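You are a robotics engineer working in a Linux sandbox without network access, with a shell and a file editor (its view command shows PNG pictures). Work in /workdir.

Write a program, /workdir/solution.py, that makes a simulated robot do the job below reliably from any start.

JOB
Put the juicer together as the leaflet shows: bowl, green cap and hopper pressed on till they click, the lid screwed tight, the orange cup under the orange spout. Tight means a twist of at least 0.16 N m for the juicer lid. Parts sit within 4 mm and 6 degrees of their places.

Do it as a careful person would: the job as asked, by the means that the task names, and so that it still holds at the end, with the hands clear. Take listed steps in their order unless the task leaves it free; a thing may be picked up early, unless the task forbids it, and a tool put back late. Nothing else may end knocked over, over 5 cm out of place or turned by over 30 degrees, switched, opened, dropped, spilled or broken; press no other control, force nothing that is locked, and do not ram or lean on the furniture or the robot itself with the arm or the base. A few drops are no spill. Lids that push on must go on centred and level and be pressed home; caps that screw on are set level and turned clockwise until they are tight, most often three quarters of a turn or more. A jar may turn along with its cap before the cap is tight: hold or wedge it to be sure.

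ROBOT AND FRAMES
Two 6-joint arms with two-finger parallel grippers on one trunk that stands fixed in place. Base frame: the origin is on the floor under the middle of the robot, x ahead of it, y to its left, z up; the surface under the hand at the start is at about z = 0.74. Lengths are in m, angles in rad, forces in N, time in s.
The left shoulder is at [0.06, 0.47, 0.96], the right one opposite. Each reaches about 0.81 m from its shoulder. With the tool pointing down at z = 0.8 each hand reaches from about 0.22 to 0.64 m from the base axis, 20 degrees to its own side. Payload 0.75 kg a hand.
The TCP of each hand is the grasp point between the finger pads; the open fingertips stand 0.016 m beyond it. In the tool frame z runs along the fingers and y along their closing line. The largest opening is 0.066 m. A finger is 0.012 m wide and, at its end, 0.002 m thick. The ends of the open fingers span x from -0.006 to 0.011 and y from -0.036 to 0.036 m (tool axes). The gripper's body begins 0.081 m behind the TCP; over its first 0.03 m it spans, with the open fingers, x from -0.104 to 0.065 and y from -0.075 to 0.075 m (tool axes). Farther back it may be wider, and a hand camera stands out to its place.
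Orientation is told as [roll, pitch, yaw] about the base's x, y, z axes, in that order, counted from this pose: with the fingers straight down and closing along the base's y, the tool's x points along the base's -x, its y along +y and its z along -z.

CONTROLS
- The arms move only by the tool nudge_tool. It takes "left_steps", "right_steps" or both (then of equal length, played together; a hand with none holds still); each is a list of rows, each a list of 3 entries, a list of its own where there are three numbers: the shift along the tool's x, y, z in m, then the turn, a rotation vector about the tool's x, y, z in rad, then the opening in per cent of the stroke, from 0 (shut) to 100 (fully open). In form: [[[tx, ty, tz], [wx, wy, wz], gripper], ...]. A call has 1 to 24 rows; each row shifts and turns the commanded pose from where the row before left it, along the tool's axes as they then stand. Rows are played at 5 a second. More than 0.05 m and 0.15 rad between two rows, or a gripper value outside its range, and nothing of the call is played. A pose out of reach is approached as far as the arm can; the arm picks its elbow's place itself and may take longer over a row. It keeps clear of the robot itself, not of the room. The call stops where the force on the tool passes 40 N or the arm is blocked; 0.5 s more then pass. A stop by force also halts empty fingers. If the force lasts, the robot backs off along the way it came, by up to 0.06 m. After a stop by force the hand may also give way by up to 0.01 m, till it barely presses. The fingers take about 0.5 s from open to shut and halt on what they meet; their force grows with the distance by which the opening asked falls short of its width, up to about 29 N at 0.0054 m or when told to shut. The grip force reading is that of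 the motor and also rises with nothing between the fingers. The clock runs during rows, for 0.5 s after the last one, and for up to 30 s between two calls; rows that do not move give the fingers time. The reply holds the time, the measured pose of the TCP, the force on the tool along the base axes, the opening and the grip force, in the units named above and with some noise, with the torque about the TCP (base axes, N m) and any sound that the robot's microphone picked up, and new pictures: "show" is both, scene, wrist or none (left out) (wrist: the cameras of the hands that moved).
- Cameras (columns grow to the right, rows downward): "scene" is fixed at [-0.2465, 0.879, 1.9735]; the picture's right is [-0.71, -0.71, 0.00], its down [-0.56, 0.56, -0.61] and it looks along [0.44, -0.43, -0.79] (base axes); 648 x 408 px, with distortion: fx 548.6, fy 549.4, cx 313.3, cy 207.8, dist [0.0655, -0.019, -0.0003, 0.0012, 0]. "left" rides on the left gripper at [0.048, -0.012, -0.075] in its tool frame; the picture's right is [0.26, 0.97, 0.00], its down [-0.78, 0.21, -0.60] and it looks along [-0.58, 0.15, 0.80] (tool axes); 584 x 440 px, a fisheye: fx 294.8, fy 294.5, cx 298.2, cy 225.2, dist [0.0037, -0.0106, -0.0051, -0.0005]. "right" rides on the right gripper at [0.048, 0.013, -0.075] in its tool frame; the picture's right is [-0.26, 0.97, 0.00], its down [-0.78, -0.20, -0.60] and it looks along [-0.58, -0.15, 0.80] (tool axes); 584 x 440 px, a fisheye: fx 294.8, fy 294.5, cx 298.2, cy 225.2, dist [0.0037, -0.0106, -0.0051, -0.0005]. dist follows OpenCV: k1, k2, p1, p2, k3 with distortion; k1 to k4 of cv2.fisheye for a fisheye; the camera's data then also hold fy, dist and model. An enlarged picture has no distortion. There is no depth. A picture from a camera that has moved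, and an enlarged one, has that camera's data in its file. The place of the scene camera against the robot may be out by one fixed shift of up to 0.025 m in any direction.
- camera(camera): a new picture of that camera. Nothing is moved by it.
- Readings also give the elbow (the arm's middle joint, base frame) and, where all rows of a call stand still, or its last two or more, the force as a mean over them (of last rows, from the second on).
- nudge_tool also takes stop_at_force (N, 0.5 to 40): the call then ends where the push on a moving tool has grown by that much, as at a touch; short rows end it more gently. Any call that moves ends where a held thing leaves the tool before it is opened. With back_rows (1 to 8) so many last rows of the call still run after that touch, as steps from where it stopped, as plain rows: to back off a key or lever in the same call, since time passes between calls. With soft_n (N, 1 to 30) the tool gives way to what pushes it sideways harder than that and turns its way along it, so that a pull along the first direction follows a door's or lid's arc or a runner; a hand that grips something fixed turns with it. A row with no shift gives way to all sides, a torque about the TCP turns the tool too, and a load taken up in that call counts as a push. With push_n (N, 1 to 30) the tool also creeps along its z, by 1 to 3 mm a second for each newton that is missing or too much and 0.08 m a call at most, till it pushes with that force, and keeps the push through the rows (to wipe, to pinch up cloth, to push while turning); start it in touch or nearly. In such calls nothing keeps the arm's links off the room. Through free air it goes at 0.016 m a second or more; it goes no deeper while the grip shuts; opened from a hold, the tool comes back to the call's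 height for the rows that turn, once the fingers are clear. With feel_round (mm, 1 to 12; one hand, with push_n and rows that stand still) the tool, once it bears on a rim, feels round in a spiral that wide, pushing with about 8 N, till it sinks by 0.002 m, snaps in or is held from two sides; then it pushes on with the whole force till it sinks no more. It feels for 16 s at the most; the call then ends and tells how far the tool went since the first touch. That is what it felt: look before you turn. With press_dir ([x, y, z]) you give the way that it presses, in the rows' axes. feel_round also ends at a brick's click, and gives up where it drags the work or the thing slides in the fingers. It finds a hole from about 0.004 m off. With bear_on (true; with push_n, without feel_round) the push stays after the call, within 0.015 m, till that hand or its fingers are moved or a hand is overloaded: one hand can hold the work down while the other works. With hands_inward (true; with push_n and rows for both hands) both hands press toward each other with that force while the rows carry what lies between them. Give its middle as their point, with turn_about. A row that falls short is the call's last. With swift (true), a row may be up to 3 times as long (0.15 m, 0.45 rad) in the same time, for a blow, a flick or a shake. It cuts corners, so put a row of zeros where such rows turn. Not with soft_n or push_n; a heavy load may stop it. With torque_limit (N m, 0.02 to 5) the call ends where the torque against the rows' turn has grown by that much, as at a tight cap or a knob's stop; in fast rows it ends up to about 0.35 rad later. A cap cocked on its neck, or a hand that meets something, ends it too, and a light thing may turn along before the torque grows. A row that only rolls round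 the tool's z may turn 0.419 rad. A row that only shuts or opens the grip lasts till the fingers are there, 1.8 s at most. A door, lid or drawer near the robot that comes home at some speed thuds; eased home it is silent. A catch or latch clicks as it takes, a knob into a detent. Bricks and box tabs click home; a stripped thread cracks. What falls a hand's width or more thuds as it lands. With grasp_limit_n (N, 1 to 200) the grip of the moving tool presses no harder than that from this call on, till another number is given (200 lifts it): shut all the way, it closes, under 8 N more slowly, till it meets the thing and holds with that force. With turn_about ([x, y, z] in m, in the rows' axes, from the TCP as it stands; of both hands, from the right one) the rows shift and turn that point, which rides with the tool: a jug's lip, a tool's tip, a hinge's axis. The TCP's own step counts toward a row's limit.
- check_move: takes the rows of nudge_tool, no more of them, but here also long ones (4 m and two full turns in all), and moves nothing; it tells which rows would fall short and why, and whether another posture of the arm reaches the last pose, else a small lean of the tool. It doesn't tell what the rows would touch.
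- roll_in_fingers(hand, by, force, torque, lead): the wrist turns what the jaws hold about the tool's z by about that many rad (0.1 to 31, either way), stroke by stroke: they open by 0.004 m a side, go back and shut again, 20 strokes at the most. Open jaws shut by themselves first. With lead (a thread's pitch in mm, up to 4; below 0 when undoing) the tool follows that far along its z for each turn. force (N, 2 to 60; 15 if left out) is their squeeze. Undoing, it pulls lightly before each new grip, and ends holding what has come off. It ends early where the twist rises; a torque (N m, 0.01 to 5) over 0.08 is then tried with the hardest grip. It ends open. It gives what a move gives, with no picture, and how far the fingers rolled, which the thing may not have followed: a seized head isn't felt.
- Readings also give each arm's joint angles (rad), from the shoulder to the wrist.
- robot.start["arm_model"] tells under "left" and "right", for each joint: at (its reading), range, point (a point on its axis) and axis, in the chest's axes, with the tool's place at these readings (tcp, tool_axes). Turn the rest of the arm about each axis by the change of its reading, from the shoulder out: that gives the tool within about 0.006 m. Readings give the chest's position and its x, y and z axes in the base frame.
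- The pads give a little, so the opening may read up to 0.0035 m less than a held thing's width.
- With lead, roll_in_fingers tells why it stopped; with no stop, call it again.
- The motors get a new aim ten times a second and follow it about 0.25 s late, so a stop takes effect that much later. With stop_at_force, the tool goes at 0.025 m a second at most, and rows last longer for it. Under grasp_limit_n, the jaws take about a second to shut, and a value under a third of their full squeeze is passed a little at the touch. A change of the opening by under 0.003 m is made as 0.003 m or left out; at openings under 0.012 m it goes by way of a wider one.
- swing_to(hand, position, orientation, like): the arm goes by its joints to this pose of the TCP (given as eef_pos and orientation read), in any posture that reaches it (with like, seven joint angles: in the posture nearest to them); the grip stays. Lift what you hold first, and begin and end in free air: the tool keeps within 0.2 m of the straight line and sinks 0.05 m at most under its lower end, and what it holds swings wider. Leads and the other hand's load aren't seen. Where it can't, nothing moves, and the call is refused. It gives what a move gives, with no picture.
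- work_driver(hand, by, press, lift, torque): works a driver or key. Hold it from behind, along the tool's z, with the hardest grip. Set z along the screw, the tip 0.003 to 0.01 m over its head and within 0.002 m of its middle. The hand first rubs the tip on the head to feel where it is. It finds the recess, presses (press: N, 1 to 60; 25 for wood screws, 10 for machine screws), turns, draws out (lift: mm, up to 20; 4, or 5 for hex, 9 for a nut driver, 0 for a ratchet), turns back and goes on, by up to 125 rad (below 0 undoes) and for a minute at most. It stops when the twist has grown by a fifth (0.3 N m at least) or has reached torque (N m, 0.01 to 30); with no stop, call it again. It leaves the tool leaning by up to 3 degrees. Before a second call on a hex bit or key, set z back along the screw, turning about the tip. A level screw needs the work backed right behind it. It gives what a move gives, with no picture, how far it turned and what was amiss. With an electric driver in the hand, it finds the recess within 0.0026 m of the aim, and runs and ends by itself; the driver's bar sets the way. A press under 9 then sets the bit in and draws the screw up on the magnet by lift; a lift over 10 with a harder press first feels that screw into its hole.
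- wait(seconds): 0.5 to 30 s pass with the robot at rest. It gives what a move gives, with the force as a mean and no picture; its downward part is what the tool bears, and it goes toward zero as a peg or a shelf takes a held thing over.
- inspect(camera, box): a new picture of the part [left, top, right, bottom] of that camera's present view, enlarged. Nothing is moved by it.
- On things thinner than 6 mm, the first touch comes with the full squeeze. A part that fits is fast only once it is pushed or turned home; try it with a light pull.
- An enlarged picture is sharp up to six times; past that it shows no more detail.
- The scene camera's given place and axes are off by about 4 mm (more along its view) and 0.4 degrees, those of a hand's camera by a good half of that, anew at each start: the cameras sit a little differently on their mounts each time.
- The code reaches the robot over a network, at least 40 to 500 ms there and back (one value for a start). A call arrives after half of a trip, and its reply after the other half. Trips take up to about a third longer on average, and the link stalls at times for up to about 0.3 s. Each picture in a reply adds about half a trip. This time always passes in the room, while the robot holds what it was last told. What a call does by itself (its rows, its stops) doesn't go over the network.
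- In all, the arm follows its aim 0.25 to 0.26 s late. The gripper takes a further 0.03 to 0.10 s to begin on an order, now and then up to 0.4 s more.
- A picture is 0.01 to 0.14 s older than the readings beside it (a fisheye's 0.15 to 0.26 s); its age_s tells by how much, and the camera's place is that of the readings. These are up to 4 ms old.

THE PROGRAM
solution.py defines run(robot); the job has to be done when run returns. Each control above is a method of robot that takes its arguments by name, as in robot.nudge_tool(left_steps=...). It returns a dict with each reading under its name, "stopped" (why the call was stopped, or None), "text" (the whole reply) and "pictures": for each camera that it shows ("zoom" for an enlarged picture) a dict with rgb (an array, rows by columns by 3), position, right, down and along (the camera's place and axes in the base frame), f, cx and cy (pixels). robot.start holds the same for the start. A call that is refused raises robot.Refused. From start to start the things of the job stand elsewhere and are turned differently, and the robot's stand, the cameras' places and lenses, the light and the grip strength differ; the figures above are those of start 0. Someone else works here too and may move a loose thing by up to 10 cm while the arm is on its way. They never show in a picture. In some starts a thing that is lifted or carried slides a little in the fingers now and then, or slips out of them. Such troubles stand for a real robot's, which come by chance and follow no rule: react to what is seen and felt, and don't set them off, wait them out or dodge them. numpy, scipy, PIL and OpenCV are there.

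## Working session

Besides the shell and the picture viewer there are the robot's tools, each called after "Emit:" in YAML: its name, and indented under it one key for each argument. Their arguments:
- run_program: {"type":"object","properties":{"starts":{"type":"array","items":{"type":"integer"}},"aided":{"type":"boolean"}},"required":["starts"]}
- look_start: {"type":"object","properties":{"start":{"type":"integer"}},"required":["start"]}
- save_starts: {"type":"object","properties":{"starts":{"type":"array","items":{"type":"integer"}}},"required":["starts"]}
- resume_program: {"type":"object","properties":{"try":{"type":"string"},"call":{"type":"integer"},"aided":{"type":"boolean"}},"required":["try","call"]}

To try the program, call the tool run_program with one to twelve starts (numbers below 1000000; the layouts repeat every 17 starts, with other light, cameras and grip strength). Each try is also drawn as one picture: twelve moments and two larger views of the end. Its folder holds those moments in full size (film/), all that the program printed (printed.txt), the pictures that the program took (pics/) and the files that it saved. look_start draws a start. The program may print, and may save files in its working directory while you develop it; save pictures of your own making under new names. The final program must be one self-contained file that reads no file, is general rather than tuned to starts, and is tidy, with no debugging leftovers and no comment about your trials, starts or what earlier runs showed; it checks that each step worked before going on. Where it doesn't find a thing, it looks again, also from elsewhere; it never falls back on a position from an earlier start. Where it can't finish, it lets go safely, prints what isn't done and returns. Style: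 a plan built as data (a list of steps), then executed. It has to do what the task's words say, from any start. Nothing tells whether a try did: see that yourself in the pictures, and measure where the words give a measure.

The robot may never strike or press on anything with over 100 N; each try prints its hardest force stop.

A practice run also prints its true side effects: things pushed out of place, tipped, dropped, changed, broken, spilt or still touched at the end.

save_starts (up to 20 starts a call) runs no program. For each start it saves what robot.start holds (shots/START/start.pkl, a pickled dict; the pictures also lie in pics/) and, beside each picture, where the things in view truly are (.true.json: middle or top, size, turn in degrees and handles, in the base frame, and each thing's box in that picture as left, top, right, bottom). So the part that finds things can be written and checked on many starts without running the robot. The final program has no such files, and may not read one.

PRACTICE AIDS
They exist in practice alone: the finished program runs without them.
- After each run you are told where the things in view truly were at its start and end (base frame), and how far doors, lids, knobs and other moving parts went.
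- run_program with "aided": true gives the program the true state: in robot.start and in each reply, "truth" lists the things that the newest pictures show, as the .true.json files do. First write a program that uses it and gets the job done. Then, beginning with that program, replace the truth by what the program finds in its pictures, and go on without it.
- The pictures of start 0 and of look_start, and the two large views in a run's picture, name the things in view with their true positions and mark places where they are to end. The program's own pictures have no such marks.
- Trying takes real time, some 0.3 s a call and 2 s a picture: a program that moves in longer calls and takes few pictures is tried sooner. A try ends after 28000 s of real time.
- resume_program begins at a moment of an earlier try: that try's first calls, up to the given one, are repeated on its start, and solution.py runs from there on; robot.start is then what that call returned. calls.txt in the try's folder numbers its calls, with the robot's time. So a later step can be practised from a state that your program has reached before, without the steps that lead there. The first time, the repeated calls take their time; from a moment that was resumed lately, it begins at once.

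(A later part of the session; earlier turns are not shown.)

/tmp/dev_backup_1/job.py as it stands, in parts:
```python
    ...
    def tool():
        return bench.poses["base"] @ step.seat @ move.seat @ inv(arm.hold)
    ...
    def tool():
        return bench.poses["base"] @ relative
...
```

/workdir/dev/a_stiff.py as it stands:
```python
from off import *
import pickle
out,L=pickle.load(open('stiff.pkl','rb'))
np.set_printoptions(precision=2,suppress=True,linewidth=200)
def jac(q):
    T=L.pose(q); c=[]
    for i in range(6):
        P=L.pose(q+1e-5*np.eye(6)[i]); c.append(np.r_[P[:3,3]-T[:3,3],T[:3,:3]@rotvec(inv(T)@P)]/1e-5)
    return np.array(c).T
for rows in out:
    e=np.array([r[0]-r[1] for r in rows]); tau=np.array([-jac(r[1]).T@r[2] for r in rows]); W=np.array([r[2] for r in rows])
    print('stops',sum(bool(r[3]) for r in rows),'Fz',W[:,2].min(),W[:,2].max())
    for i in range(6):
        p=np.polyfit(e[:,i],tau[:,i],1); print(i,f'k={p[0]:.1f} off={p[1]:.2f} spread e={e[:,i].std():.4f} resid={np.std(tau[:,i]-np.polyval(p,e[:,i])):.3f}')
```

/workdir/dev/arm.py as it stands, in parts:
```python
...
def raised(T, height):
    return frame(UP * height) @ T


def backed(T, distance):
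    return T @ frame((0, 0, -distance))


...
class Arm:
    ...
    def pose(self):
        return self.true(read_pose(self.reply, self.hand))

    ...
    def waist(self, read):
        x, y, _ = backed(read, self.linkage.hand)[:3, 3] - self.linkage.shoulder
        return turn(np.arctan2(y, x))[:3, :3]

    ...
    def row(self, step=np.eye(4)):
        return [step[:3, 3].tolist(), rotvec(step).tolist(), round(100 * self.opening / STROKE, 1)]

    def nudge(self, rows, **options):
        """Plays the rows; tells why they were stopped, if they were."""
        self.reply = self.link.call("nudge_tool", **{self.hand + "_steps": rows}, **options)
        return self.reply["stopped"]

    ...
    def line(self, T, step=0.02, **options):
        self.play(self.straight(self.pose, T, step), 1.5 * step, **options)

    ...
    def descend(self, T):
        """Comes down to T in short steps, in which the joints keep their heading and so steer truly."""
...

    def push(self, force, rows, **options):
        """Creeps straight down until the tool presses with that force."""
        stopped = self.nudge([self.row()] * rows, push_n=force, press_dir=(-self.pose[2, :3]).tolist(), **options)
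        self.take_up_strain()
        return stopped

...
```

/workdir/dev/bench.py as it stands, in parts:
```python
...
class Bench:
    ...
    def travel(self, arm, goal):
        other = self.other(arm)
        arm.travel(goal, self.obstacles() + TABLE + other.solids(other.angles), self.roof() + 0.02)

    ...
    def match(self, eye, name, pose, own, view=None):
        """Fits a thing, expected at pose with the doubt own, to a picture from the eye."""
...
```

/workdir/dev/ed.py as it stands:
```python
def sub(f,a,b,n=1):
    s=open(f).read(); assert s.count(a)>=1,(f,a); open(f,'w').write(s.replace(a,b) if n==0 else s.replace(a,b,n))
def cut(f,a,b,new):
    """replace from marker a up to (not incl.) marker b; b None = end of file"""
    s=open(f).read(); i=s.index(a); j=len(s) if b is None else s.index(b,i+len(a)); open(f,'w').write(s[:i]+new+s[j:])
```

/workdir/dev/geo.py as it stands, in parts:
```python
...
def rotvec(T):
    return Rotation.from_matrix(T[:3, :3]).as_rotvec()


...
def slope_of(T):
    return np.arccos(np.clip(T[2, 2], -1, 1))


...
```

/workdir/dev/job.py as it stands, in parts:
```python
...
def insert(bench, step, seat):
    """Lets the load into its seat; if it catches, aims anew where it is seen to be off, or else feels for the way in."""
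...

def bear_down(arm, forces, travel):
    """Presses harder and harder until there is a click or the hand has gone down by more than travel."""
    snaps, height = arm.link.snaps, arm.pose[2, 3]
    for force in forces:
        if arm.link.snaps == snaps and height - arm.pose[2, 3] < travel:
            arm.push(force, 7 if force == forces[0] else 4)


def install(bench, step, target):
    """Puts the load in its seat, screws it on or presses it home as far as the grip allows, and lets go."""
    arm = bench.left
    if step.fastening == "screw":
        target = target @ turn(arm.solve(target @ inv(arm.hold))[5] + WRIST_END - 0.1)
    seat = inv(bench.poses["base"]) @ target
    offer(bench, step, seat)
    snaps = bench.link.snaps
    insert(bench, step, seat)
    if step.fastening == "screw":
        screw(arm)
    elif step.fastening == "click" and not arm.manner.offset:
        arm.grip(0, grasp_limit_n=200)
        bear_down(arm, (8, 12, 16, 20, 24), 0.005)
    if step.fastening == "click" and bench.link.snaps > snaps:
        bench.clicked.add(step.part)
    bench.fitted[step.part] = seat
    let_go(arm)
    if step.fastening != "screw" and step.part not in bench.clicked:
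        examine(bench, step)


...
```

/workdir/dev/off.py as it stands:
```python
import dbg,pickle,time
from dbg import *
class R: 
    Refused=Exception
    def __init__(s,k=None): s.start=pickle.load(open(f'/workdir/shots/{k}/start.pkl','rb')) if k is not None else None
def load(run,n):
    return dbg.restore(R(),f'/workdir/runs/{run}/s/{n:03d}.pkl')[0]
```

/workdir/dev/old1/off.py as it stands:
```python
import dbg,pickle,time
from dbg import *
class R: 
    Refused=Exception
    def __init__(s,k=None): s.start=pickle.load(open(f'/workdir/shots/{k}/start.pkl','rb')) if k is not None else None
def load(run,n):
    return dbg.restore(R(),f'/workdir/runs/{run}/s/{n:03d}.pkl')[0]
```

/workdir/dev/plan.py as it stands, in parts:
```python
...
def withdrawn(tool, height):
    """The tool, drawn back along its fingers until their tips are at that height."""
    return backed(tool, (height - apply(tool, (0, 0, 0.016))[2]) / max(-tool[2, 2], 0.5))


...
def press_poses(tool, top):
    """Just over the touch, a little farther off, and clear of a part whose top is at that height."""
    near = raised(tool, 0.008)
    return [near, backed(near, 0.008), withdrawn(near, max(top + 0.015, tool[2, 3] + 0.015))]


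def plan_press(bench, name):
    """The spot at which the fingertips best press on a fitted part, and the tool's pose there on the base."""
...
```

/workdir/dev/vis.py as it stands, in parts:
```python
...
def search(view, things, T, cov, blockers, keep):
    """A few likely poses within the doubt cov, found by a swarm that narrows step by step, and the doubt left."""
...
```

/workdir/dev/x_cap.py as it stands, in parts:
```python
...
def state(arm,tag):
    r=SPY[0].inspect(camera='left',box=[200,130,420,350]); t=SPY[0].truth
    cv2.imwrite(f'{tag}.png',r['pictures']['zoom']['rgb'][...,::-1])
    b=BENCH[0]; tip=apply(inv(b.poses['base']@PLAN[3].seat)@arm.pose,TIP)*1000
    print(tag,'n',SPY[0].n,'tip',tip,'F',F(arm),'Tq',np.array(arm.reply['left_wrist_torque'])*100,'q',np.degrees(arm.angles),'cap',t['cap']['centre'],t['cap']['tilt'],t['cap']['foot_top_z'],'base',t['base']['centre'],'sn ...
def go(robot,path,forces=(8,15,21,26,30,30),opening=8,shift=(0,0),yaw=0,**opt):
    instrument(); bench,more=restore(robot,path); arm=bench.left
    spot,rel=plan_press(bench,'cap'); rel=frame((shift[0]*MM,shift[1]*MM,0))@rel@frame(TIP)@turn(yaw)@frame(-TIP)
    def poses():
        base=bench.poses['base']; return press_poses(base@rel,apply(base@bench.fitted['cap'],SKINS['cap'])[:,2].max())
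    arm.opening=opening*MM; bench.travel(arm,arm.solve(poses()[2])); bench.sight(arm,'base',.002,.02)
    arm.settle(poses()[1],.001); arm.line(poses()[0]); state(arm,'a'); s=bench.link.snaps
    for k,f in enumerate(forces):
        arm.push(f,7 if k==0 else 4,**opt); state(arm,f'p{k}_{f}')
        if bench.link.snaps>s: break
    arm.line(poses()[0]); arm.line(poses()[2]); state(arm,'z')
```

```bash
cd /workdir/dev; cat >> a_stiff.py <<'E'
rows=out[0]; q0=rows[0][1]
for r in rows[:14]:
    print((r[0]-q0)*1000 //1,(r[1]-q0)*1000//1,-jac(r[1]).T@r[2],r[2])
print(np.degrees(q0))
for rows in out:
    c=np.array([r[0] for r in rows]); q=np.array([r[1] for r in rows]); tau=np.array([-jac(r[1]).T@r[2] for r in rows])
    for i in range(6):
        A=np.c_[np.diff(c[:,i]),np.diff(q[:,i]),(c-q)[:-1,i],tau[:-1,i],np.ones(len(c)-1)]; y=np.diff(tau[:,i])
        p=np.linalg.lstsq(A,y,rcond=None)[0]; print(i,p,f'{np.std(y-A@p):.3f} / {np.std(y):.3f}')
E
python a_stiff.py | tail -33
```

```text
[ -2.  14.  -2.   0. -11. -10.] [0. 0. 0. 0. 0. 0.] [ 0.21  6.45 -2.79  0.2  -3.87 -0.02] [-15.1   -8.5   25.7   -0.51   0.48  -0.02]
[ 14.  10. -16. -41.  19.  11.] [ 13.   3.  -8. -37.  11.  19.] [-0.01  4.12 -3.63 -0.12 -3.36 -0.01] [-15.3   -8.1   18.6    0.13   0.13   0.  ]
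[ -4.   2.  -6.  -6.   8. -17.] [  4.   3.  -8. -10.   9.  -4.] [-1.23  4.18 -2.11 -0.37 -2.6  -0.05] [-12.4   -3.1   16.8   -0.18   0.19  -0.05]
[  3.  11.   4.  -8. -17.  -6.] [ 4.  2. -4. -7.  0. -3.] [-0.16  9.67  0.06 -0.01 -3.29 -0.08] [-11.7   -5.6   32.1   -0.64   0.8   -0.07]
[ 12.  -1. -11. -45.  22.  33.] [ 13.   2.  -7. -37.   8.  32.] [-0.24  1.44 -2.71 -0.14 -2.05 -0.  ] [-9.5  -4.4   8.7   0.07  0.08  0.  ]
[ 10.  13.  -5. -38.  -6.  14.] [ 13.   4.  -9. -37.   8.  32.] [-0.36  5.77 -3.4  -0.21 -3.9  -0.08] [-16.9   -7.8   24.    -0.16   0.36  -0.08]
[ 10.  -4.  -2. -21.   5.   2.] [ 10.   3.  -8. -24.   8.  15.] [ 0.1   5.74 -0.76  0.08 -2.38 -0.05] [-9.   -4.9  20.1  -0.4   0.36 -0.06]
[ 14.   5.   2. -52. -10.  40.] [ 17.   4.  -8. -43.   4.  35.] [-0.88  7.63 -0.78 -0.42 -2.99  0.06] [-12.4   -4.4   26.3    0.02   0.73   0.07]
[  8.  -1.  -1.  -9.   8. -18.] [  5.   3.  -7.  -3.   3. -20.] [ 0.5   6.88  0.64  0.2  -1.89 -0.06] [-6.2  -4.5  21.7  -0.46  0.42 -0.06]
[ 12.   1.   9. -48. -14.  17.] [ 16.  -1.   2. -39. -11.  25.] [-0.68  7.29 -0.12 -0.33 -2.49 -0.17] [-10.2   -3.1   24.3   -0.39   0.55  -0.18]
[  9.   8.   8. -37. -22.  24.] [ 16.   0.   1. -40. -11.  32.] [-0.46  8.86 -0.14 -0.03 -3.09 -0.01] [-11.6   -4.9   29.7   -0.59   0.72  -0.02]
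[  8.   5.   3.  -9. -12.   8.] [  9.  -1.   1. -18. -11.  15.] [ 0.62  6.32 -1.67  0.32 -2.95  0.01] [-11.8   -8.    23.1   -0.37   0.24   0.  ]
[ 11.   6.  -4. -23.  -1.  25.] [  8.  -1.   0. -17.  -8.  23.] [ 0.23  4.87 -2.45  0.08 -2.96 -0.05] [-12.6   -7.2   19.5   -0.22   0.2   -0.05]
[  6.   2.  -7. -28.   4.  17.] [  7.   1.  -5. -15.   0.  16.] [-0.49  3.2  -3.24 -0.15 -2.91 -0.06] [-13.5   -5.7   15.2   -0.13   0.09  -0.06]
[ 27.33  31.86 107.44   1.72  38.07  26.66]
0 [ 121.79 -149.3    77.52   -0.74   -0.08] 0.316 / 0.706
1 [ 111.46 -514.45   89.7    -1.26    7.32] 1.444 / 3.045
2 [ 171.15 -123.84  148.12   -0.93   -1.38] 0.744 / 2.417
3 [ 15.1  -14.53  21.07  -1.08  -0.03] 0.157 / 0.276
4 [ 37.32 -67.48  43.65  -1.12  -2.8 ] 0.711 / 1.179
5 [ 2.98 -3.87 -1.11 -1.28 -0.08] 0.048 / 0.098
0 [ 76.06 -85.58  76.25  -0.88  -0.03] 0.333 / 0.547
1 [ 191.53 -989.22  159.16   -1.17    2.95] 1.134 / 2.491
2 [ 193.88 -145.08  235.32   -0.97    0.58] 0.672 / 1.992
3 [ 8.28 -7.23 14.21 -0.83 -0.08] 0.137 / 0.202
4 [  58.8  -102.37   66.65   -1.06   -0.7 ] 0.687 / 1.180
5 [ 0.05 -0.7  -0.98 -1.05 -0.03] 0.045 / 0.079
0 [ 149.06 -184.44  186.43   -0.92    0.28] 0.375 / 0.641
1 [  191.62 -1065.12   273.22    -1.32     3.08] 1.678 / 2.798
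2 [ 191.16 -165.06  145.24   -0.73    1.27] 0.880 / 2.034
3 [ 6.23 -6.12  9.99 -0.72 -0.  ] 0.118 / 0.155
4 [ 58.55 -93.48  68.62  -1.12  -0.02] 0.487 / 0.812
5 [ 0.8  -1.2   0.54 -1.04  0.  ] 0.048 / 0.071
```

```bash
cd /workdir/runs; grep -h "commanded pose" 05*/log.txt | cut -c1-420 | sed -E 's/.*(the commanded pose[^|]*).*/\1/' | sort | uniq -c | sort -rn | head -5; cd ../dev; cat >> a_stiff.py <<'E'
print('free fit of k with the tip held by friction')
for rows in out:
    c=np.array([r[0] for r in rows]); q=np.array([r[1] for r in rows]); tau=np.array([-jac(r[1]).T@r[2] for r in rows])
    for i in (1,2,4):
        A=np.c_[(c-q)[:,[1,2,4]],np.ones(len(c)),np.arange(len(c))/40]; y=tau[:,i]
        p=np.linalg.lstsq(A,y,rcond=None)[0]; print(i,p,f'{np.std(y-A@p):.3f} / {np.std(y):.3f}')
E
python a_stiff.py | tail -10
```

```text
      1 the commanded pose now lies on the row's line, as far along as the tool got [3.7, -5.1, 2.3]
      1 the commanded pose now lies on the row's line, as far along as the tool got [10.1, -6.9, -0.5]
      1 the commanded pose now lies on the row's line, as far along as the tool got [0.9, -0.8, 0.7]
      1 the commanded pose now lies on the row's line, as far along as the tool got [-8.3, -4.4, -0.3]
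      1 the commanded pose now lies on the row's line, as far along as the tool got [-4.7, 3.0, -1.3]
free fit of k with the tip held by friction
1 [216.69 276.16  -3.49   4.78  -0.64] 0.977 / 1.945
2 [ 55.58 289.04  82.42  -2.02   0.09] 0.719 / 1.626
4 [-37.3   81.66  58.84  -2.76   0.22] 0.193 / 0.785
1 [199.26 254.02  -9.84   2.56  -0.22] 0.861 / 1.780
2 [ 46.51 320.27  94.96   0.63  -0.02] 0.547 / 1.432
4 [-24.66 106.93  68.45  -0.35   0.01] 0.261 / 0.798
1 [233.83 296.24  -8.93   3.54  -0.74] 1.001 / 1.960
2 [ 68.18 309.13 104.76   2.08  -0.37] 0.627 / 1.471
4 [-10.78 104.69  64.24   0.38   0.04] 0.185 / 0.607
```

```bash
cd /workdir/dev; cat > a2.py <<'E'
exec(open('a_stiff.py').read().split('for rows in out')[0])
for sg in (1,-1):
  print('sign',sg)
  for rows in out[:2]:
    c=np.array([r[0] for r in rows]); q=np.array([r[1] for r in rows]); tau=np.array([-jac(r[1]).T@(r[2]*[1,1,1,sg,sg,sg]) for r in rows])
    for i in (1,2,4):
        A=np.c_[(c-q)[:,[1,2,4]],np.ones(len(c))]; y=tau[:,i]
        p=np.linalg.lstsq(A,y,rcond=None)[0]; print(i,p,f'{np.std(y-A@p):.3f} / {np.std(y):.3f}')
print('wrench on command (radial, vertical mm, pitch mrad)')
for rows in out:
    q=np.array([r[1] for r in rows]); a=q[:,0].mean(); rad=np.array([np.cos(a),np.sin(a),0]); tan=np.array([-np.sin(a),np.cos(a),0])
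    X=[];Y=[]
    for r in rows:
        C,P=L.pose(r[0]),L.pose(r[1]); d=(C[:3,3]-P[:3,3])*1000; w=P[:3,:3]@rotvec(inv(P)@C)*1000
        X.append([d@rad,d[2],w@tan,1]); Y.append([r[2][:3]@rad,r[2][2],r[2][3:]@tan])
    X,Y=np.array(X),np.array(Y); p=np.linalg.lstsq(X,Y,rcond=None)[0]; print(p.T, np.std(Y-X@p,0), np.degrees(q.mean(0)))
    Jq=jac(q.mean(0)); B=np.array([np.r_[rad,0,0,0],[0,0,1,0,0,0],np.r_[0,0,0,tan]])@Jq[:,[1,2,4]]
    print('joint stiffness\n',-B.T@(p[:3].T*1000)@B)
E
python a2.py
```

```text
sign 1
1 [195.19 237.08 -30.84   4.61] 0.988 / 1.945
2 [ 58.63 294.59  86.31  -2.  ] 0.720 / 1.626
4 [-29.96  95.01  68.19  -2.7 ] 0.200 / 0.785
1 [195.77 245.25 -13.86   2.45] 0.864 / 1.780
2 [ 46.14 319.36  94.54   0.62] 0.547 / 1.432
4 [-24.48 107.39  68.66  -0.35] 0.261 / 0.798
sign -1
1 [240.67 301.98 -45.28   5.28] 1.233 / 2.489
2 [104.11 359.49  71.86  -1.33] 0.988 / 2.051
4 [ 15.77 160.33  53.99  -2.04] 0.411 / 0.949
1 [208.   267.55 -55.5    2.79] 1.047 / 2.233
2 [ 58.38 341.66  52.91   0.96] 0.697 / 1.679
4 [-12.37 129.53  27.1   -0.01] 0.296 / 0.793
wrench on command (radial, vertical mm, pitch mrad)
[[ -2.11   0.97  -0.12 -12.64]
 [ -0.93  -1.98  -0.44  18.08]
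 [ -0.11  -0.07  -0.03   0.33]] [1.39 2.45 0.15] [ 28.02  32.   107.17   0.34  38.05  27.71]
joint stiffness
 [[195.1  236.77 -30.93]
 [ 54.99 290.22  83.77]
 [-35.81  86.82  63.3 ]]
[[-1.89  1.25 -0.12 -1.33]
 [-0.95 -3.17 -0.49  9.14]
 [-0.07 -0.09 -0.04  0.17]] [1.31 3.23 0.12] [ 16.62  21.   129.98   1.18  26.52  14.81]
joint stiffness
 [[192.04 241.94 -15.54]
 [ 43.58 317.22  94.08]
 [-25.37 105.59  68.42]]
[[-2.01  1.24  0.04  0.43]
 [-1.26 -1.66 -0.5   6.78]
 [-0.07 -0.05 -0.03  0.05]] [1.35 2.18 0.11] [ 29.06  35.9  101.04 -17.77  27.49  43.07]
joint stiffness
 [[231.05 313.92   5.79]
 [ 70.75 323.26 114.38]
 [-13.53 108.07  69.35]]
```

```bash
cd /workdir/dev; python - <<'E'
from ed import *
sub('arm.py','''    def push(self, force, rows, **options):
        """Creeps straight down until the tool presses with that force."""
        stopped = self.nudge([self.row()] * rows, push_n=force, press_dir=(-self.pose[2, :3]).tolist(), **options)
''','''    def push(self, force, rows, slant=0, **options):
        """Creeps down, slanting so far toward the shoulder (rad), until the tool presses down with that force."""
        way = self.pose[:3, :3].T @ self.waist(self.pose) @ (-np.sin(slant), 0, -np.cos(slant))
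        stopped = self.nudge([self.row()] * rows, push_n=force * np.cos(slant), press_dir=way.tolist(), **options)
''')
sub('x_cap.py',"arm.push(f,7 if k==0 else 4,**opt)","arm.push(f,7 if k==0 else 4,slant if k else 0)")
sub('x_cap.py',"yaw=0,**opt","yaw=0,slant=0")
sub('x_cap.py',"    arm.line(poses()[0]); arm.line(poses()[2]); state(arm,'z')","    arm.line(raised(arm.pose,.02)); arm.line(poses()[2]); state(arm,'z')")
E
cat > ../solution.py <<'E'
import sys; sys.path.insert(0,'/workdir/dev')
import x_cap
def run(robot): x_cap.go(robot,'/workdir/runs/059_start85/s/192.pkl',slant=0.55)
E
```

```text
(no output)
```

Emit:
resume_program:
  try: "059_start85"
  call: 192
  aided: true

```text
start 85: the program ran to its end; ended at 354 s after 18 calls; force stops 0; side effects: none; picture: runs/062_start85/film.png
truly, at the start (base frame, m): juicer base middle [0.459, 0.206, 0.802], turned -2.0 degrees; juice cup middle [0.324, 0.031, 0.779], turned 159.0 degrees; pulp cup middle [0.317, -0.076, 0.779], turned -30.0 degrees; wiper frame middle [0.658, 0.704, 0.775], turned -154.0 degrees; juicer strainer middle [0.559, -0.015, 0.782], turned -88.0 degrees; juicer auger middle [0.449, 0.015, 0.787], turned -95.0 degrees; food pusher middle [0.343, -0.195, 0.786], turned -55.0 degrees; juicer bowl middle [0.375, 0.602, 0.77], turned -76.0 degrees; drip stop cap middle [0.458, -0.198, 0.751], turned -151.0 degrees; juicer lid middle [0.598, 0.482, 0.792], turned 166.0 degrees; juicer hopper middle [0.58, -0.209, 0.758], turned -85.0 degrees
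truly, at the end (base frame, m): juicer base middle [0.459, 0.206, 0.802], turned -2.0 degrees; juice cup middle [0.578, 0.201, 0.791], turned -158.0 degrees; pulp cup middle [0.342, 0.211, 0.791], turned 27.0 degrees; wiper frame middle [0.658, 0.704, 0.775], turned -154.0 degrees; juicer strainer middle [0.559, -0.015, 0.782], turned -88.0 degrees; juicer auger middle [0.449, 0.015, 0.787], turned -95.0 degrees; juicer bowl middle [0.462, 0.218, 0.865], turned -2.0 degrees; drip stop cap middle [0.551, 0.202, 0.874], turned -66.0 degrees; juicer lid middle [0.598, 0.482, 0.792], turned 166.0 degrees; juicer hopper middle [0.58, -0.209, 0.758], turned -85.0 degrees; juicer leaflet middle [0.77, 0.172, 0.873], turned -85.0 degrees
a n 199 tip [ 6.2 -3.1 30.5] F [-6.8  3.8 -0.8] Tq [ 7. 16.  1.] q [-28.7  36.5  65.2  -0.5  64.8   3.8] cap [0.55, 0.202, 0.876] 0 [0.865, 0.887] base [0.459, 0.206, 0.802] snaps 1
p0_8 n 201 tip [13.1 -6.4 24.4] F [ 2.5 -1.4 10.3] Tq [ 5. 19.  0.] q [-28.7  37.1  65.6  -0.5  62.    3.6] cap [0.552, 0.202, 0.876] 11 [0.863, 0.89] base [0.459, 0.206, 0.802] snaps 1
p1_15 n 203 tip [13.3 -6.4 24. ] F [ 6.9 -5.1 15.7] Tq [15. 22. -2.] q [-28.6  36.6  66.8  -0.6  60.6   3.8] cap [0.552, 0.201, 0.876] 11 [0.862, 0.89] base [0.459, 0.206, 0.802] snaps 1
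p2_21 n 205 tip [11.7 -5.3 24. ] F [ 8.6 -3.5 18.7] Tq [11. 21. -1.] q [-28.6  35.6  68.7  -0.6  58.8   3.7] cap [0.551, 0.202, 0.875] 5 [0.863, 0.887] base [0.459, 0.206, 0.802] snaps 1
p3_26 n 207 tip [10.8 -4.8 23.8] F [10.  -6.1 23.3] Tq [ 9. 16. -1.] q [-28.6  34.4  71.1  -0.5  56.2   3.8] cap [0.551, 0.202, 0.874] 1 [0.863, 0.886] base [0.459, 0.206, 0.802] snaps 2
z n 210 tip [ 1.2 -0.4 57.9] F [-4.6  2.8 -2.8] Tq [ -8. -13.   3.] q [-28.6  34.1  64.2  -0.6  68.2   3.9] cap [0.551, 0.202, 0.874] 0 [0.863, 0.885] base [0.459, 0.206, 0.802] snaps 2
```

```bash
cd /workdir/runs; cat > /workdir/dev/a3.py <<'E'
import re,glob,numpy as np
from collections import defaultdict
res=defaultdict(list)
for f in sorted(glob.glob('/workdir/runs/0[45]*_start*/log.txt')):
    part=None; tgt=None; seq=[]
    def flush(kind):
        global seq
        if len(seq)>=3 and tgt is not None:
            d=tgt-(60,470); r=np.linalg.norm(d); d/=r; S=np.array(seq); fr=S[:,:2]@d; ft=S[:,:2]@(-d[1],d[0])
            ok=slice(1,None) if len(seq)>3 else slice(0,None)
            res[part,kind].append((r,(fr[-1]-fr[0])/max(S[-1,2]-S[0,2],1),fr[0],fr[-1],S[-1,2],ft[-1],len(seq)))
        seq=[]
    for l in open(f):
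        m=re.match(r'== (.*) call',l)
        if m: flush('grip'); part=m[1]
        m=re.search(r'direct True.*target \[ *([-\d.]+) +([-\d.]+)',l)
        if m: tgt=np.array([float(m[1]),float(m[2])])
        m=re.match(r'    push (\d+) z \S+ F \[(.*)\]',l)
        if m: seq.append([float(x) for x in m[2].split()])
        if l.startswith('  press '): flush('tips')
np.set_printoptions(precision=2,suppress=True,linewidth=200)
for k,v in res.items():
    v=np.array(v); print(k,len(v),'median',np.median(v,0),'sd',v.std(0))
    for lo,hi in ((0,430),(430,500),(500,560),(560,800)):
        w=v[(v[:,0]>=lo)&(v[:,0]<hi)]
        if len(w): print('    reach',lo,hi,len(w),np.median(w,0))
E
python /workdir/dev/a3.py; echo; for p in bowl hopper; do echo $p; for d in 0[45]*_start*; do [ -f $d/log.txt ] && awk -v P="== $p" 'index($0,"== ")==1{f=index($0,P)==1} f&&/^    push/{n++; p=$2} END{if(n)print "n=" n, "last", p}' $d/log.txt; done | sort | uniq -c | tr '\n' ';'; echo; done
```

```text
('bowl', 'tips') 44 median [463.37  -0.46  -1.68  -6.21  23.8    0.07   3.  ] sd [41.57  0.31  1.9   1.71  3.64  1.12  0.  ]
    reach 0 430 10 [407.    -0.38  -1.97  -6.36  25.     0.95   3.  ]
    reach 430 500 31 [466.19  -0.51  -1.1   -5.78  23.6   -0.11   3.  ]
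    reach 500 560 3 [501.44  -0.72  -1.86  -6.79  23.1   -0.92   3.  ]
('cap', 'grip') 39 median [517.25  -0.51  -1.92  -8.18  22.4    0.16   4.  ] sd [62.46  0.3   3.72  3.47  2.74  2.66  0.75]
    reach 0 430 7 [369.57  -0.49  -0.93  -7.57  22.2   -1.     4.  ]
    reach 430 500 10 [482.86  -0.46  -1.73  -7.08  22.55   1.35   4.  ]
    reach 500 560 17 [531.08  -0.66  -2.62  -8.87  22.3   -0.05   4.  ]
    reach 560 800 5 [561.29  -0.29  -4.18  -9.14  22.4   -0.16   4.  ]
('lid', 'grip') 41 median [462.92   0.93  -1.49  -0.97   3.8   -0.27   3.  ] sd [47.5   3.44  2.97  2.79  3.3   0.7   0.41]
    reach 0 430 11 [406.94  -1.17  -0.52  -1.78   0.5   -0.35   4.  ]
    reach 430 500 28 [468.95   1.37  -1.89   0.1    4.    -0.24   3.  ]
    reach 500 560 2 [501.74   2.43  -0.18   2.25   4.5   -0.35   3.  ]
('lid', 'tips') 4 median [499.47  -0.56  -1.89 -10.3   30.25   3.61   4.5 ] sd [40.29  0.27  2.94  6.7   3.53  2.79  1.5 ]
    reach 0 430 1 [406.42  -0.7   -4.88 -14.84  28.6   -2.2    3.  ]
    reach 430 500 3 [499.47  -0.47  -0.47  -7.27  31.9    3.9    6.  ]
('hopper', 'tips') 44 median [454.47  -0.27   6.14   1.22  22.95  -0.44   3.  ] sd [42.87  0.86  4.35  3.47  4.47  1.3   0.72]
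    reach 0 430 14 [406.68  -0.2    1.47  -0.15  24.5    0.37   3.  ]
    reach 430 500 28 [468.92  -0.28   6.7    1.99  22.1   -0.5    3.  ]
    reach 500 560 2 [501.67  -0.33   7.09   0.62  28.25  -0.43   4.  ]
('cap', 'tips') 5 median [532.41   0.05   1.96  -2.37  20.9   -0.56   3.  ] sd [25.45  0.92  4.26  7.35  1.33  0.67  1.47]
    reach 430 500 1 [492.23   0.04  -2.84  -2.37  21.9   -0.56   3.  ]
    reach 500 560 2 [528.26  -0.47   1.5   -4.21  20.1    0.41   3.  ]
    reach 560 800 2 [560.4    1.05   2.93  10.42  20.75  -1.     6.  ]

bowl
      1 n=1 last 8;     44 n=3 last 21;
hopper
      1 n=2 last 15;      1 n=21 last 15;     28 n=3 last 21;     10 n=4 last 26;      1 n=7 last 26;
```

```bash
cd /workdir/dev; python - <<'E'
from ed import *
sub('plan.py','''    """Just over the touch, a little farther off, and clear of a part whose top is at that height."""
    near = raised(tool, 0.008)
    return [near, backed(near, 0.008), withdrawn(near, max(top + 0.015, tool[2, 3] + 0.015))]''','''    """Just over the touch, a little higher, and clear of a part whose top is at that height."""
    high = raised(tool, 0.02)
    return [raised(tool, 0.004), high, withdrawn(high, max(top + 0.015, tool[2, 3] + 0.015))]''')
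sub('job.py','''    """Presses harder and harder until there is a click or the hand has gone down by more than travel."""
    snaps, height = arm.link.snaps, arm.pose[2, 3]
    for force in forces:
        if arm.link.snaps == snaps and height - arm.pose[2, 3] < travel:
            arm.push(force, 7 if force == forces[0] else 4)
''','''    """Presses harder and harder until there is a click or the hand has gone down by more than travel.

    The lower the hand, the more the soft arm shoves outward as it presses; a slant inward makes up for that."""
    snaps, height = arm.link.snaps, arm.pose[2, 3]
    slant = np.clip(2.5 * (arm.linkage.shoulder[2] + 0.1 - height), 0, 0.5)
    arm.push(8, 7)
    for force in forces:
        if arm.link.snaps == snaps and height - arm.pose[2, 3] < travel:
            arm.push(force, 4, slant)
''')
sub('job.py','bear_down(arm, (8, 12, 16, 20, 24), 0.005)','bear_down(arm, (12, 16, 20, 24, 28), 0.005)')
sub('job.py','''    arm.line(poses()[0])
    bear_down(arm, (8, 15, 21, 26, 30, 30), 0.016)''','''    arm.descend(poses()[0])
    bear_down(arm, (15, 21, 26, 30, 30), 0.013)''')
sub('job.py','''    arm.line(poses()[0])
    arm.line(poses()[2])
    return bench''','''    arm.line(raised(arm.pose, 0.02))
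    arm.line(poses()[2])
    return bench''')
sub('x_cap.py',"arm.line(poses()[0]); state(arm,'a')","arm.descend(poses()[0]); state(arm,'a')")
E
grep -n "push" dbg.py | cut -c1-220
cat > ../solution.py <<'E'
import sys; sys.path.insert(0,'/workdir/dev')
import x_cap
def run(robot): x_cap.go(robot,'/workdir/runs/059_start85/s/192.pkl',slant=0.39)
E
```

```text
5:NAMES={'juicer base':'base','juice cup':'juice cup','pulp cup':'pulp cup','wiper frame':'wiper','juicer strainer':'strainer','juicer auger':'auger','food pusher':'pusher','juicer bowl':'bowl','drip stop cap':'cap','jui
108:        if 'torque_limit' in o or o.get('push_n',0)>7: log(f"    push {o['push_n']} z {s.pose[2,3]*1000:.1f} F {F(s)} q5 {s.angles[5]:.2f} Tz {s.reply[s.hand+'_wrist_torque'][2]}")
138:            if step.part in('bowl','lid','hopper','pusher') or any(a.load for a in b.arms): raise
```

Emit:
resume_program:
  try: "059_start85"
  call: 192
  aided: true

```text
start 85: the program ran to its end; ended at 361 s after 25 calls; force stops 0; side effects: none; picture: runs/063_start85/film.png
truly, at the start (base frame, m): juicer base middle [0.459, 0.206, 0.802], turned -2.0 degrees; juice cup middle [0.324, 0.031, 0.779], turned 159.0 degrees; pulp cup middle [0.317, -0.076, 0.779], turned -30.0 degrees; wiper frame middle [0.658, 0.704, 0.775], turned -154.0 degrees; juicer strainer middle [0.559, -0.015, 0.782], turned -88.0 degrees; juicer auger middle [0.449, 0.015, 0.787], turned -95.0 degrees; food pusher middle [0.343, -0.195, 0.786], turned -55.0 degrees; juicer bowl middle [0.375, 0.602, 0.77], turned -76.0 degrees; drip stop cap middle [0.458, -0.198, 0.751], turned -151.0 degrees; juicer lid middle [0.598, 0.482, 0.792], turned 166.0 degrees; juicer hopper middle [0.58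, -0.209, 0.758], turned -85.0 degrees
truly, at the end (base frame, m): juicer base middle [0.459, 0.206, 0.802], turned -2.0 degrees; juice cup middle [0.578, 0.201, 0.791], turned -158.0 degrees; pulp cup middle [0.342, 0.211, 0.791], turned 27.0 degrees; wiper frame middle [0.658, 0.704, 0.775], turned -154.0 degrees; juicer strainer middle [0.559, -0.015, 0.782], turned -88.0 degrees; juicer auger middle [0.449, 0.015, 0.787], turned -95.0 degrees; juicer bowl middle [0.462, 0.218, 0.865], turned -2.0 degrees; drip stop cap middle [0.551, 0.202, 0.874], turned -66.0 degrees; juicer lid middle [0.598, 0.482, 0.792], turned 166.0 degrees; juicer hopper middle [0.58, -0.209, 0.758], turned -85.0 degrees; juicer leaflet middle [0.77, 0.172, 0.873], turned -85.0 degrees
a n 206 tip [ 4.2 -1.9 32.5] F [ 0.2 -0.4  1.9] Tq [ 6.  9. -1.] q [-28.5  36.1  65.6  -0.8  65.    4.2] cap [0.55, 0.202, 0.876] 0 [0.865, 0.887] base [0.459, 0.206, 0.802] snaps 1
p0_8 n 208 tip [ 6.5 -3.1 24.7] F [-1.7  1.5 11.4] Tq [2. 6. 1.] q [-28.6  36.6  66.3  -0.7  63.1   4.1] cap [0.551, 0.202, 0.875] 3 [0.864, 0.887] base [0.459, 0.206, 0.802] snaps 1
p1_15 n 210 tip [ 7.1 -3.1 24.3] F [ 4.9 -1.6 17.1] Tq [13. 26.  0.] q [-28.6  36.2  67.1  -0.7  62.1   4.1] cap [0.551, 0.202, 0.875] 4 [0.863, 0.887] base [0.459, 0.206, 0.802] snaps 1
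p2_21 n 212 tip [ 6.7 -3.  24.4] F [ 6.5 -3.6 19.5] Tq [12. 19.  0.] q [-28.5  35.3  68.9  -0.8  60.1   4.2] cap [0.551, 0.202, 0.875] 4 [0.863, 0.887] base [0.459, 0.206, 0.802] snaps 1
p3_26 n 214 tip [ 5.6 -2.7 23.6] F [ 5.3 -3.1 25.9] Tq [23. 23.  0.] q [-28.6  34.4  70.9  -0.7  58.    4.1] cap [0.551, 0.202, 0.874] 1 [0.863, 0.886] base [0.459, 0.206, 0.802] snaps 2
z n 217 tip [-0.2 -0.  35.6] F [-8.9  5.3 -1. ] Tq [ -5. -12.  -2.] q [-28.6  36.2  64.5  -0.5  67.6   4. ] cap [0.551, 0.202, 0.874] 0 [0.863, 0.885] base [0.459, 0.206, 0.802] snaps 2
```

```bash
cd /workdir/dev; python - <<'E'
from ed import *
cut('job.py','def bear_down','def install','''def bear_down(arm, forces, floor):
    """Presses harder and harder until there is a click or the hand has sunk to the height floor.

    The lower the hand, the more the soft arm shoves outward as it presses; a slant inward makes up for that."""
    snaps, slant = arm.link.snaps, np.clip(2.5 * (arm.linkage.shoulder[2] + 0.1 - floor), 0, 0.5)
    arm.push(8, 8)
    for force in forces:
        if arm.link.snaps == snaps and arm.pose[2, 3] > floor:
            arm.push(force, 4, slant)


''')
sub('job.py','(12, 16, 20, 24, 28), 0.005)','(12, 16, 20, 24, 28), arm.pose[2, 3] - 0.005)')
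sub('job.py','(15, 21, 26, 30, 30), 0.013)','(15, 21, 26, 30, 30), poses()[0][2, 3] - 0.012)')
sub('dbg.py',"push {o['push_n']} z","push {o['push_n']:.0f} z")
E
cat > ../solution.py <<'E'
import sys; sys.path.insert(0,'/workdir/dev')
import dbg
def run(robot): dbg.run(robot,'/workdir/runs/059_start85/s/163.pkl')
E
```

```text
(no output)
```

Emit:
resume_program:
  try: "059_start85"
  call: 163
  aided: true

```text
start 85: the program ran to its end; ended at 761 s after 254 calls; force stops 0; side effects: none; picture: runs/064_start85/film.png
truly, at the start (base frame, m): juicer base middle [0.459, 0.206, 0.802], turned -2.0 degrees; juice cup middle [0.324, 0.031, 0.779], turned 159.0 degrees; pulp cup middle [0.317, -0.076, 0.779], turned -30.0 degrees; wiper frame middle [0.658, 0.704, 0.775], turned -154.0 degrees; juicer strainer middle [0.559, -0.015, 0.782], turned -88.0 degrees; juicer auger middle [0.449, 0.015, 0.787], turned -95.0 degrees; food pusher middle [0.343, -0.195, 0.786], turned -55.0 degrees; juicer bowl middle [0.375, 0.602, 0.77], turned -76.0 degrees; drip stop cap middle [0.458, -0.198, 0.751], turned -151.0 degrees; juicer lid middle [0.598, 0.482, 0.792], turned 166.0 degrees; juicer hopper middle [0.58, -0.209, 0.758], turned -85.0 degrees
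truly, at the end (base frame, m): juicer base middle [0.459, 0.206, 0.802], turned -2.0 degrees; juice cup middle [0.578, 0.202, 0.791], turned -158.0 degrees; pulp cup middle [0.342, 0.211, 0.791], turned 27.0 degrees; wiper frame middle [0.461, 0.205, 0.875], turned 53.0 degrees; juicer strainer middle [0.46, 0.206, 0.882], turned 14.0 degrees; juicer auger middle [0.459, 0.207, 0.891], turned -82.0 degrees; food pusher middle [0.343, -0.195, 0.786], turned -55.0 degrees; juicer bowl middle [0.463, 0.217, 0.865], turned -2.0 degrees; drip stop cap middle [0.552, 0.202, 0.874], turned 172.0 degrees; juicer lid middle [0.46, 0.205, 0.938], turned 107.0 degrees; juicer hopper middle [0.58, -0.209, 0.758], turned -85.0 degrees
cap: the cap doesn't go into its seat
lid: the bowl can't be pressed
lid: the bowl can't be pressed
lid: the bowl can't be pressed
lid: the bowl can't be pressed
lid: the bowl can't be pressed
lid: the bowl can't be pressed
lid: the bowl can't be pressed
lid: the bowl can't be pressed
lid: the bowl can't be pressed
lid: the bowl can't be pressed
Not done (too many troubles): lid, hopper, pusher
```

```bash
cd /workdir/runs; grep -E "^==|push|snap|TROUBLE|VERDICT|rests_in" 064_start85/log.txt | cut -c1-170 | uniq | head -70
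```

```text
== cap call 163 t=0
  rests_in [182 t=303.8] cpu 0.0 False 20.8 REL cap est [-0.9  0.1  4.9] true [ 3.1  0.  -1. ] tilt 21
   [183 t=313.2] {'push_n': np.float64(6.0), 'feel_round': 4} the left tool went since the first touch: [-0.0001, 0.0, -0.0041] | stopped in row 7 (left hand): it sank an
  rests_in [184 t=313.2] cpu 0.0 False 9.7 REL cap est [-0.8  0.   4. ] true [1.1 0.  1. ] tilt 10
  rests_in [198 t=330.9] cpu 0.0 False 24.7 REL cap est [-1.2 -0.5  8.1] true [ 4.1 -1.   0. ] tilt 25
   [199 t=347.3] {'push_n': np.float64(6.0), 'feel_round': 4} the left tool went since the first touch: [0.009, 0.0045, -0.0003]
  rests_in [200 t=347.3] cpu 0.0 False 27.7 REL cap est [8.4 4.1 7.8] true [14.1  4.   0. ] tilt 28
  rests_in [210 t=362.2] cpu 0.0 False 5.4 REL cap est [ 2.8 -2.1 10.1] true [8.1 1.  7. ] tilt 5
!! TROUBLE cap the cap doesn't go into its seat
== cap call 214 t=366.7
== cap call 222 t=392.3
== cap call 247 t=420.4
== cap call 259 t=454.9
  rests_in [277 t=480.4] cpu 0.0 True 0.1 REL cap est [0.2 0.7 0.7] true [0.1 1.  1. ] tilt 0
    push 8 z 883.0 F [-10.3   4.6   9.9] q5 1.88 Tz 0.04
    push 11 z 882.6 F [ 1.8  2.9 15.5] q5 1.89 Tz -0.2
    push 14 z 882.4 F [ 3.5  2.9 16.1] q5 1.89 Tz -0.2
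    push 18 z 882.2 F [ 5.3  2.6 19.4] q5 1.91 Tz -0.19
   [283 t=491.6] {'push_n': np.float64(21.556038347752654)} heard: snap
    push 22 z 881.2 F [ 5.7  2.8 21.4] q5 1.93 Tz -0.2
== cap call 285 t=495.8
== wiper call 285 t=495.8
== wiper call 296 t=521.5
  rests_in [312 t=549.8] cpu 0.0 True 0.4 REL wiper est [ 1.  -0.7 -3.3] true [ 1.   0.  -4.3] tilt 1
  rests_in [316 t=555.4] cpu 0.0 True 0.2 REL wiper est [ 0.2 -0.   0.2] true [ 1.   0.  -0.3] tilt 0
== wiper call 316 t=555.4
== strainer call 316 t=555.4
== strainer call 329 t=588.0
  rests_in [345 t=615.3] cpu 0.0 True 1.0 REL strainer est [-0.6 -1.8  1.9] true [ 1.  -1.  -1.3] tilt 0
  rests_in [348 t=619.6] cpu 0.0 True 0.5 REL strainer est [ 0.9 -0.  -0.2] true [ 1.   0.  -0.3] tilt 0
== strainer call 348 t=619.6
== auger call 348 t=619.6
== auger call 361 t=641.2
  rests_in [376 t=663.3] cpu 0.0 True 0.8 REL auger est [ 1.1 -0.1  0.7] true [1. 1. 0.] tilt 2
  rests_in [379 t=667.8] cpu 0.0 True 1.7 REL auger est [ 1.3 -0.3  0.3] true [0. 2. 0.] tilt 0
== auger call 379 t=667.8
== lid call 379 t=667.8
== lid call 393 t=691.9
   [408 t=717.8] {'push_n': np.float64(6.0)} heard: pop
  rests_in [410 t=717.8] cpu 0.0 True 0.2 REL lid est [-0.4 -1.   3.5] true [ 1.  -1.   2.8] tilt 0
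    push 6 z 972.4 F [-7.5  3.2  6.5] q5 -1.12 Tz 0.07
   [412 t=728.5] {'push_n': 6, 'torque_limit': 0.3} stopped in row 16 (left hand): the torque grew by the amount asked; the commanded pose is now the measured one [-4.8, 
    push 6 z 971.1 F [-4.8  1.1 -3.1] q5 0.43 Tz 0.06
   [413 t=729.9] {'push_n': 6, 'torque_limit': 0.3} stopped in row 3 (left hand): the torque grew by the amount asked; the commanded pose is now the measured one [-4.9, 1
    push 6 z 971.1 F [-4.9  1.4 -4.1] q5 0.44 Tz 0.02
== lid call 415 t=733.5
!! TROUBLE lid the bowl can't be pressed
== lid call 415 t=733.5
!! TROUBLE lid the bowl can't be pressed
== lid call 415 t=733.5
!! TROUBLE lid the bowl can't be pressed
== lid call 415 t=733.5
!! TROUBLE lid the bowl can't be pressed
== lid call 415 t=733.5
!! TROUBLE lid the bowl can't be pressed
== lid call 415 t=733.5
!! TROUBLE lid the bowl can't be pressed
== lid call 415 t=733.5
!! TROUBLE lid the bowl can't be pressed
== lid call 415 t=733.5
!! TROUBLE lid the bowl can't be pressed
== lid call 415 t=733.5
!! TROUBLE lid the bowl can't be pressed
== lid call 415 t=733.5
!! TROUBLE lid the bowl can't be pressed
VERDICT FAIL ['hopper [ 121.  -415.  -238.2] tilt 0', 'pusher [-116.  -401.  -208.2] tilt 0'] snaps 2 t 760.0 
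```

```bash
cd /workdir/runs; awk '/== lid call 393/{f=1} f' 064_start85/log.txt | head -24 | cut -c1-230; sed -n 1,24p 064_start85/log.txt | cut -c1-250; grep -H "heard: pop" */log.txt | cut -c1-170
```

```text
== lid call 393 t=691.9
  plan_route [393 t=691.9] cpu 0.0 left cost 0.00 direct True tilt 0 target [459.  204.1 885.2] 0
  vantage [393 t=691.9] cpu 0.0 0.26 shift [ 0. -0.]
   [396] check_hold lid 0.72 n=1376 d=[-0.1 -0.1 -0. ] [-0.   0.1  0. ]
   [397] sight base 0.56 n=1668 d=[ 0.8 -5.6 -0.8] [ 0.3 -0.1  0.1]
   [400] check_hold lid 0.69 n=1376 d=[ 0.  0. -0.] [ 0. -0. -0.]
   [401] sight base 0.54 n=1735 d=[-0.6  0.6  0.2] [0.1 0.2 0.1]
  offer [406 t=712.7] cpu 2.5 REL lid est [-0.7 -0.6 12.4] true [ 1.   0.  10.8] tilt 1
   [408 t=717.8] {'push_n': np.float64(6.0)} heard: pop
  lower [408 t=717.8] cpu 0.0 {} F [-3.7  0.8  7.4] w 0.0438
   [409] check_hold lid 0.68 n=1371 d=[ 0.5 -0.1 -0.1] [-0.1 -0.4 -0. ]
   [410] check_hold lid 0.69 n=848 d=[ 0.5 -0.2 -0.2] [-0.1 -0.4  0. ]
  rests_in [410 t=717.8] cpu 0.0 True 0.2 REL lid est [-0.4 -1.   3.5] true [ 1.  -1.   2.8] tilt 0
    push 6 z 972.4 F [-7.5  3.2  6.5] q5 -1.12 Tz 0.07
   [412 t=728.5] {'push_n': 6, 'torque_limit': 0.3} stopped in row 16 (left hand): the torque grew by the amount asked; the commanded pose is now the measured one [-4.8, 1.1, -3.1]
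    push 6 z 971.1 F [-4.8  1.1 -3.1] q5 0.43 Tz 0.06
   [413 t=729.9] {'push_n': 6, 'torque_limit': 0.3} stopped in row 3 (left hand): the torque grew by the amount asked; the commanded pose is now the measured one [-4.9, 1.4, -4.1]
    push 6 z 971.1 F [-4.9  1.4 -4.1] q5 0.44 Tz 0.02
  screw [413 t=729.9] cpu 0.0 0.4356476965291167
== lid call 415 t=733.5
!! TROUBLE lid the bowl can't be pressed
  recover [415 t=733.5] cpu 0.0 
== lid call 415 t=733.5
!! TROUBLE lid the bowl can't be pressed
== cap call 163 t=0
  plan_route [163 t=0] cpu 0.1 left cost 1.42 direct True tilt 1 target [550.9 199.7 863. ] 0
  vantage [163 t=0] cpu 0.0 0.39 shift [0. 0.]
   [165] check_hold cap 0.82 n=171 d=[-0.   0.2  0. ] [ 0.3  0.1 -0. ]
   [166] sight base 0.74 n=1668 d=[-3.3  3.9 -1. ] [0.1 0.2 0.1]
   [169] check_hold cap 0.81 n=173 d=[0.1 0.1 0.2] [ 0.1 -0.2  0. ]
   [170] sight base 0.75 n=1700 d=[0.1 0.1 0.1] [-0.1  0.1 -0.1]
  offer [179 t=300.0] cpu 1.5 REL cap est [ 1.   0.1 26.4] true [ 1.1  0.  26. ] tilt 0
  lower [180 t=303.8] cpu 0.0 {} F [ 3.  -0.3  6. ] w 0.0216
   [181] check_hold cap 0.58 n=178 d=[0.5 1.8 3.5] [ 9.4 -3.8  0.1]
   [182] check_hold cap 0.88 n=171 d=[0.7 2.6 2.7] [20.1 -6.1 -0.1]
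  rests_in [182 t=303.8] cpu 0.0 False 20.8 REL cap est [-0.9  0.1  4.9] true [ 3.1  0.  -1. ] tilt 21
   [183 t=313.2] {'push_n': np.float64(6.0), 'feel_round': 4} the left tool went since the first touch: [-0.0001, 0.0, -0.0041] | stopped in row 7 (left hand): it sank and bears again, or is held from two sides; the commanded pose is now the measured
  lower [183 t=313.2] cpu 0.0 {'feel_round': 4} F [ 3.4 -2.4  8.1] w 0.0216
   [184] check_hold cap 0.87 n=180 d=[0.2 1.1 3.4] [-10.7   4.2  -0. ]
  rests_in [184 t=313.2] cpu 0.0 False 9.7 REL cap est [-0.8  0.   4. ] true [1.1 0.  1. ] tilt 10
   [186] check_hold cap 0.89 n=171 d=[-0.  -0.1 -0. ] [-0.2  0.  -0. ]
  lower [196 t=330.9] cpu 0.0 {} F [-2.1  0.9  3.7] w 0.0209
   [197] check_hold cap 0.46 n=167 d=[ 0.6 -2.   1.2] [-1.9 -7.9 -0.1]
   [198] check_hold cap 0.49 n=172 d=[ 0.8 -2.   1.3] [-1.7 -9.  -0.1]
   [198] check_hold cap 0.90 n=171 d=[0.8 2.7 1.1] [ 4.6 -3.7 -0.1]
  rests_in [198 t=330.9] cpu 0.0 False 24.7 REL cap est [-1.2 -0.5  8.1] true [ 4.1 -1.   0. ] tilt 25
   [199 t=347.3] {'push_n': np.float64(6.0), 'feel_round': 4} the left tool went since the first touch: [0.009, 0.0045, -0.0003]
  lower [199 t=347.3] cpu 0.0 {'feel_round': 4} F [ 1.1 -4.3 14. ] w 0.02
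021_start3/log.txt:   [368 t=535.1] {'push_n': 6} heard: pop
035_start9/log.txt:   [207 t=349.5] {} heard: pop
041_start31/log.txt:   [418 t=660.2] {'push_n': 6} heard: pop
041_start31/log.txt:   [493 t=803.4] {'push_n': 6} heard: pop
041_start31/log.txt:   [598 t=990.5] {'push_n': 6} heard: pop
042_start34/log.txt:   [2346 t=3021.7] {'push_n': 6, 'torque_limit': 0.3} heard: pop
049_start60/log.txt:   [363 t=495.8] {'push_n': 6, 'torque_limit': 0.3} heard: pop
050_start65/log.txt:   [375 t=526.0] {'push_n': 6, 'feel_round': 4} the left tool went since the first touch: [-0.0025, 0.0046, -0.0007] | heard: pop
058_start80/log.txt:   [450 t=742.8] {} heard: pop
064_start85/log.txt:   [408 t=717.8] {'push_n': np.float64(6.0)} heard: pop
```

```bash
cd /workdir/dev; cat off.py | head -40; cat > t9.py <<'E'
from off import *
import plan
b=load('064_start85',415)
b=b[0] if isinstance(b,tuple) else b
new=plan.press_poses
def old(tool, top):
    near = raised(tool, 0.008)
    return [near, backed(near, 0.008), withdrawn(near, max(top + 0.015, tool[2, 3] + 0.015))]
for f in (old,new):
    plan.press_poses=f
    try:
        s,rel=plan.plan_press(b,'bowl'); print(f.__name__,s,np.degrees(slope_of(rel@DOWN)))
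    except Trouble as e: print(f.__name__,e)
E
OMP_NUM_THREADS=1 python t9.py
```

```text
import dbg,pickle,time
from dbg import *
class R: 
    Refused=Exception
    def __init__(s,k=None): s.start=pickle.load(open(f'/workdir/shots/{k}/start.pkl','rb')) if k is not None else None
def load(run,n):
    return dbg.restore(R(),f'/workdir/runs/{run}/s/{n:03d}.pkl')[0]
old (-69, 0, 32.2, 0) 36.00000000000002
press_poses the bowl can't be pressed
```

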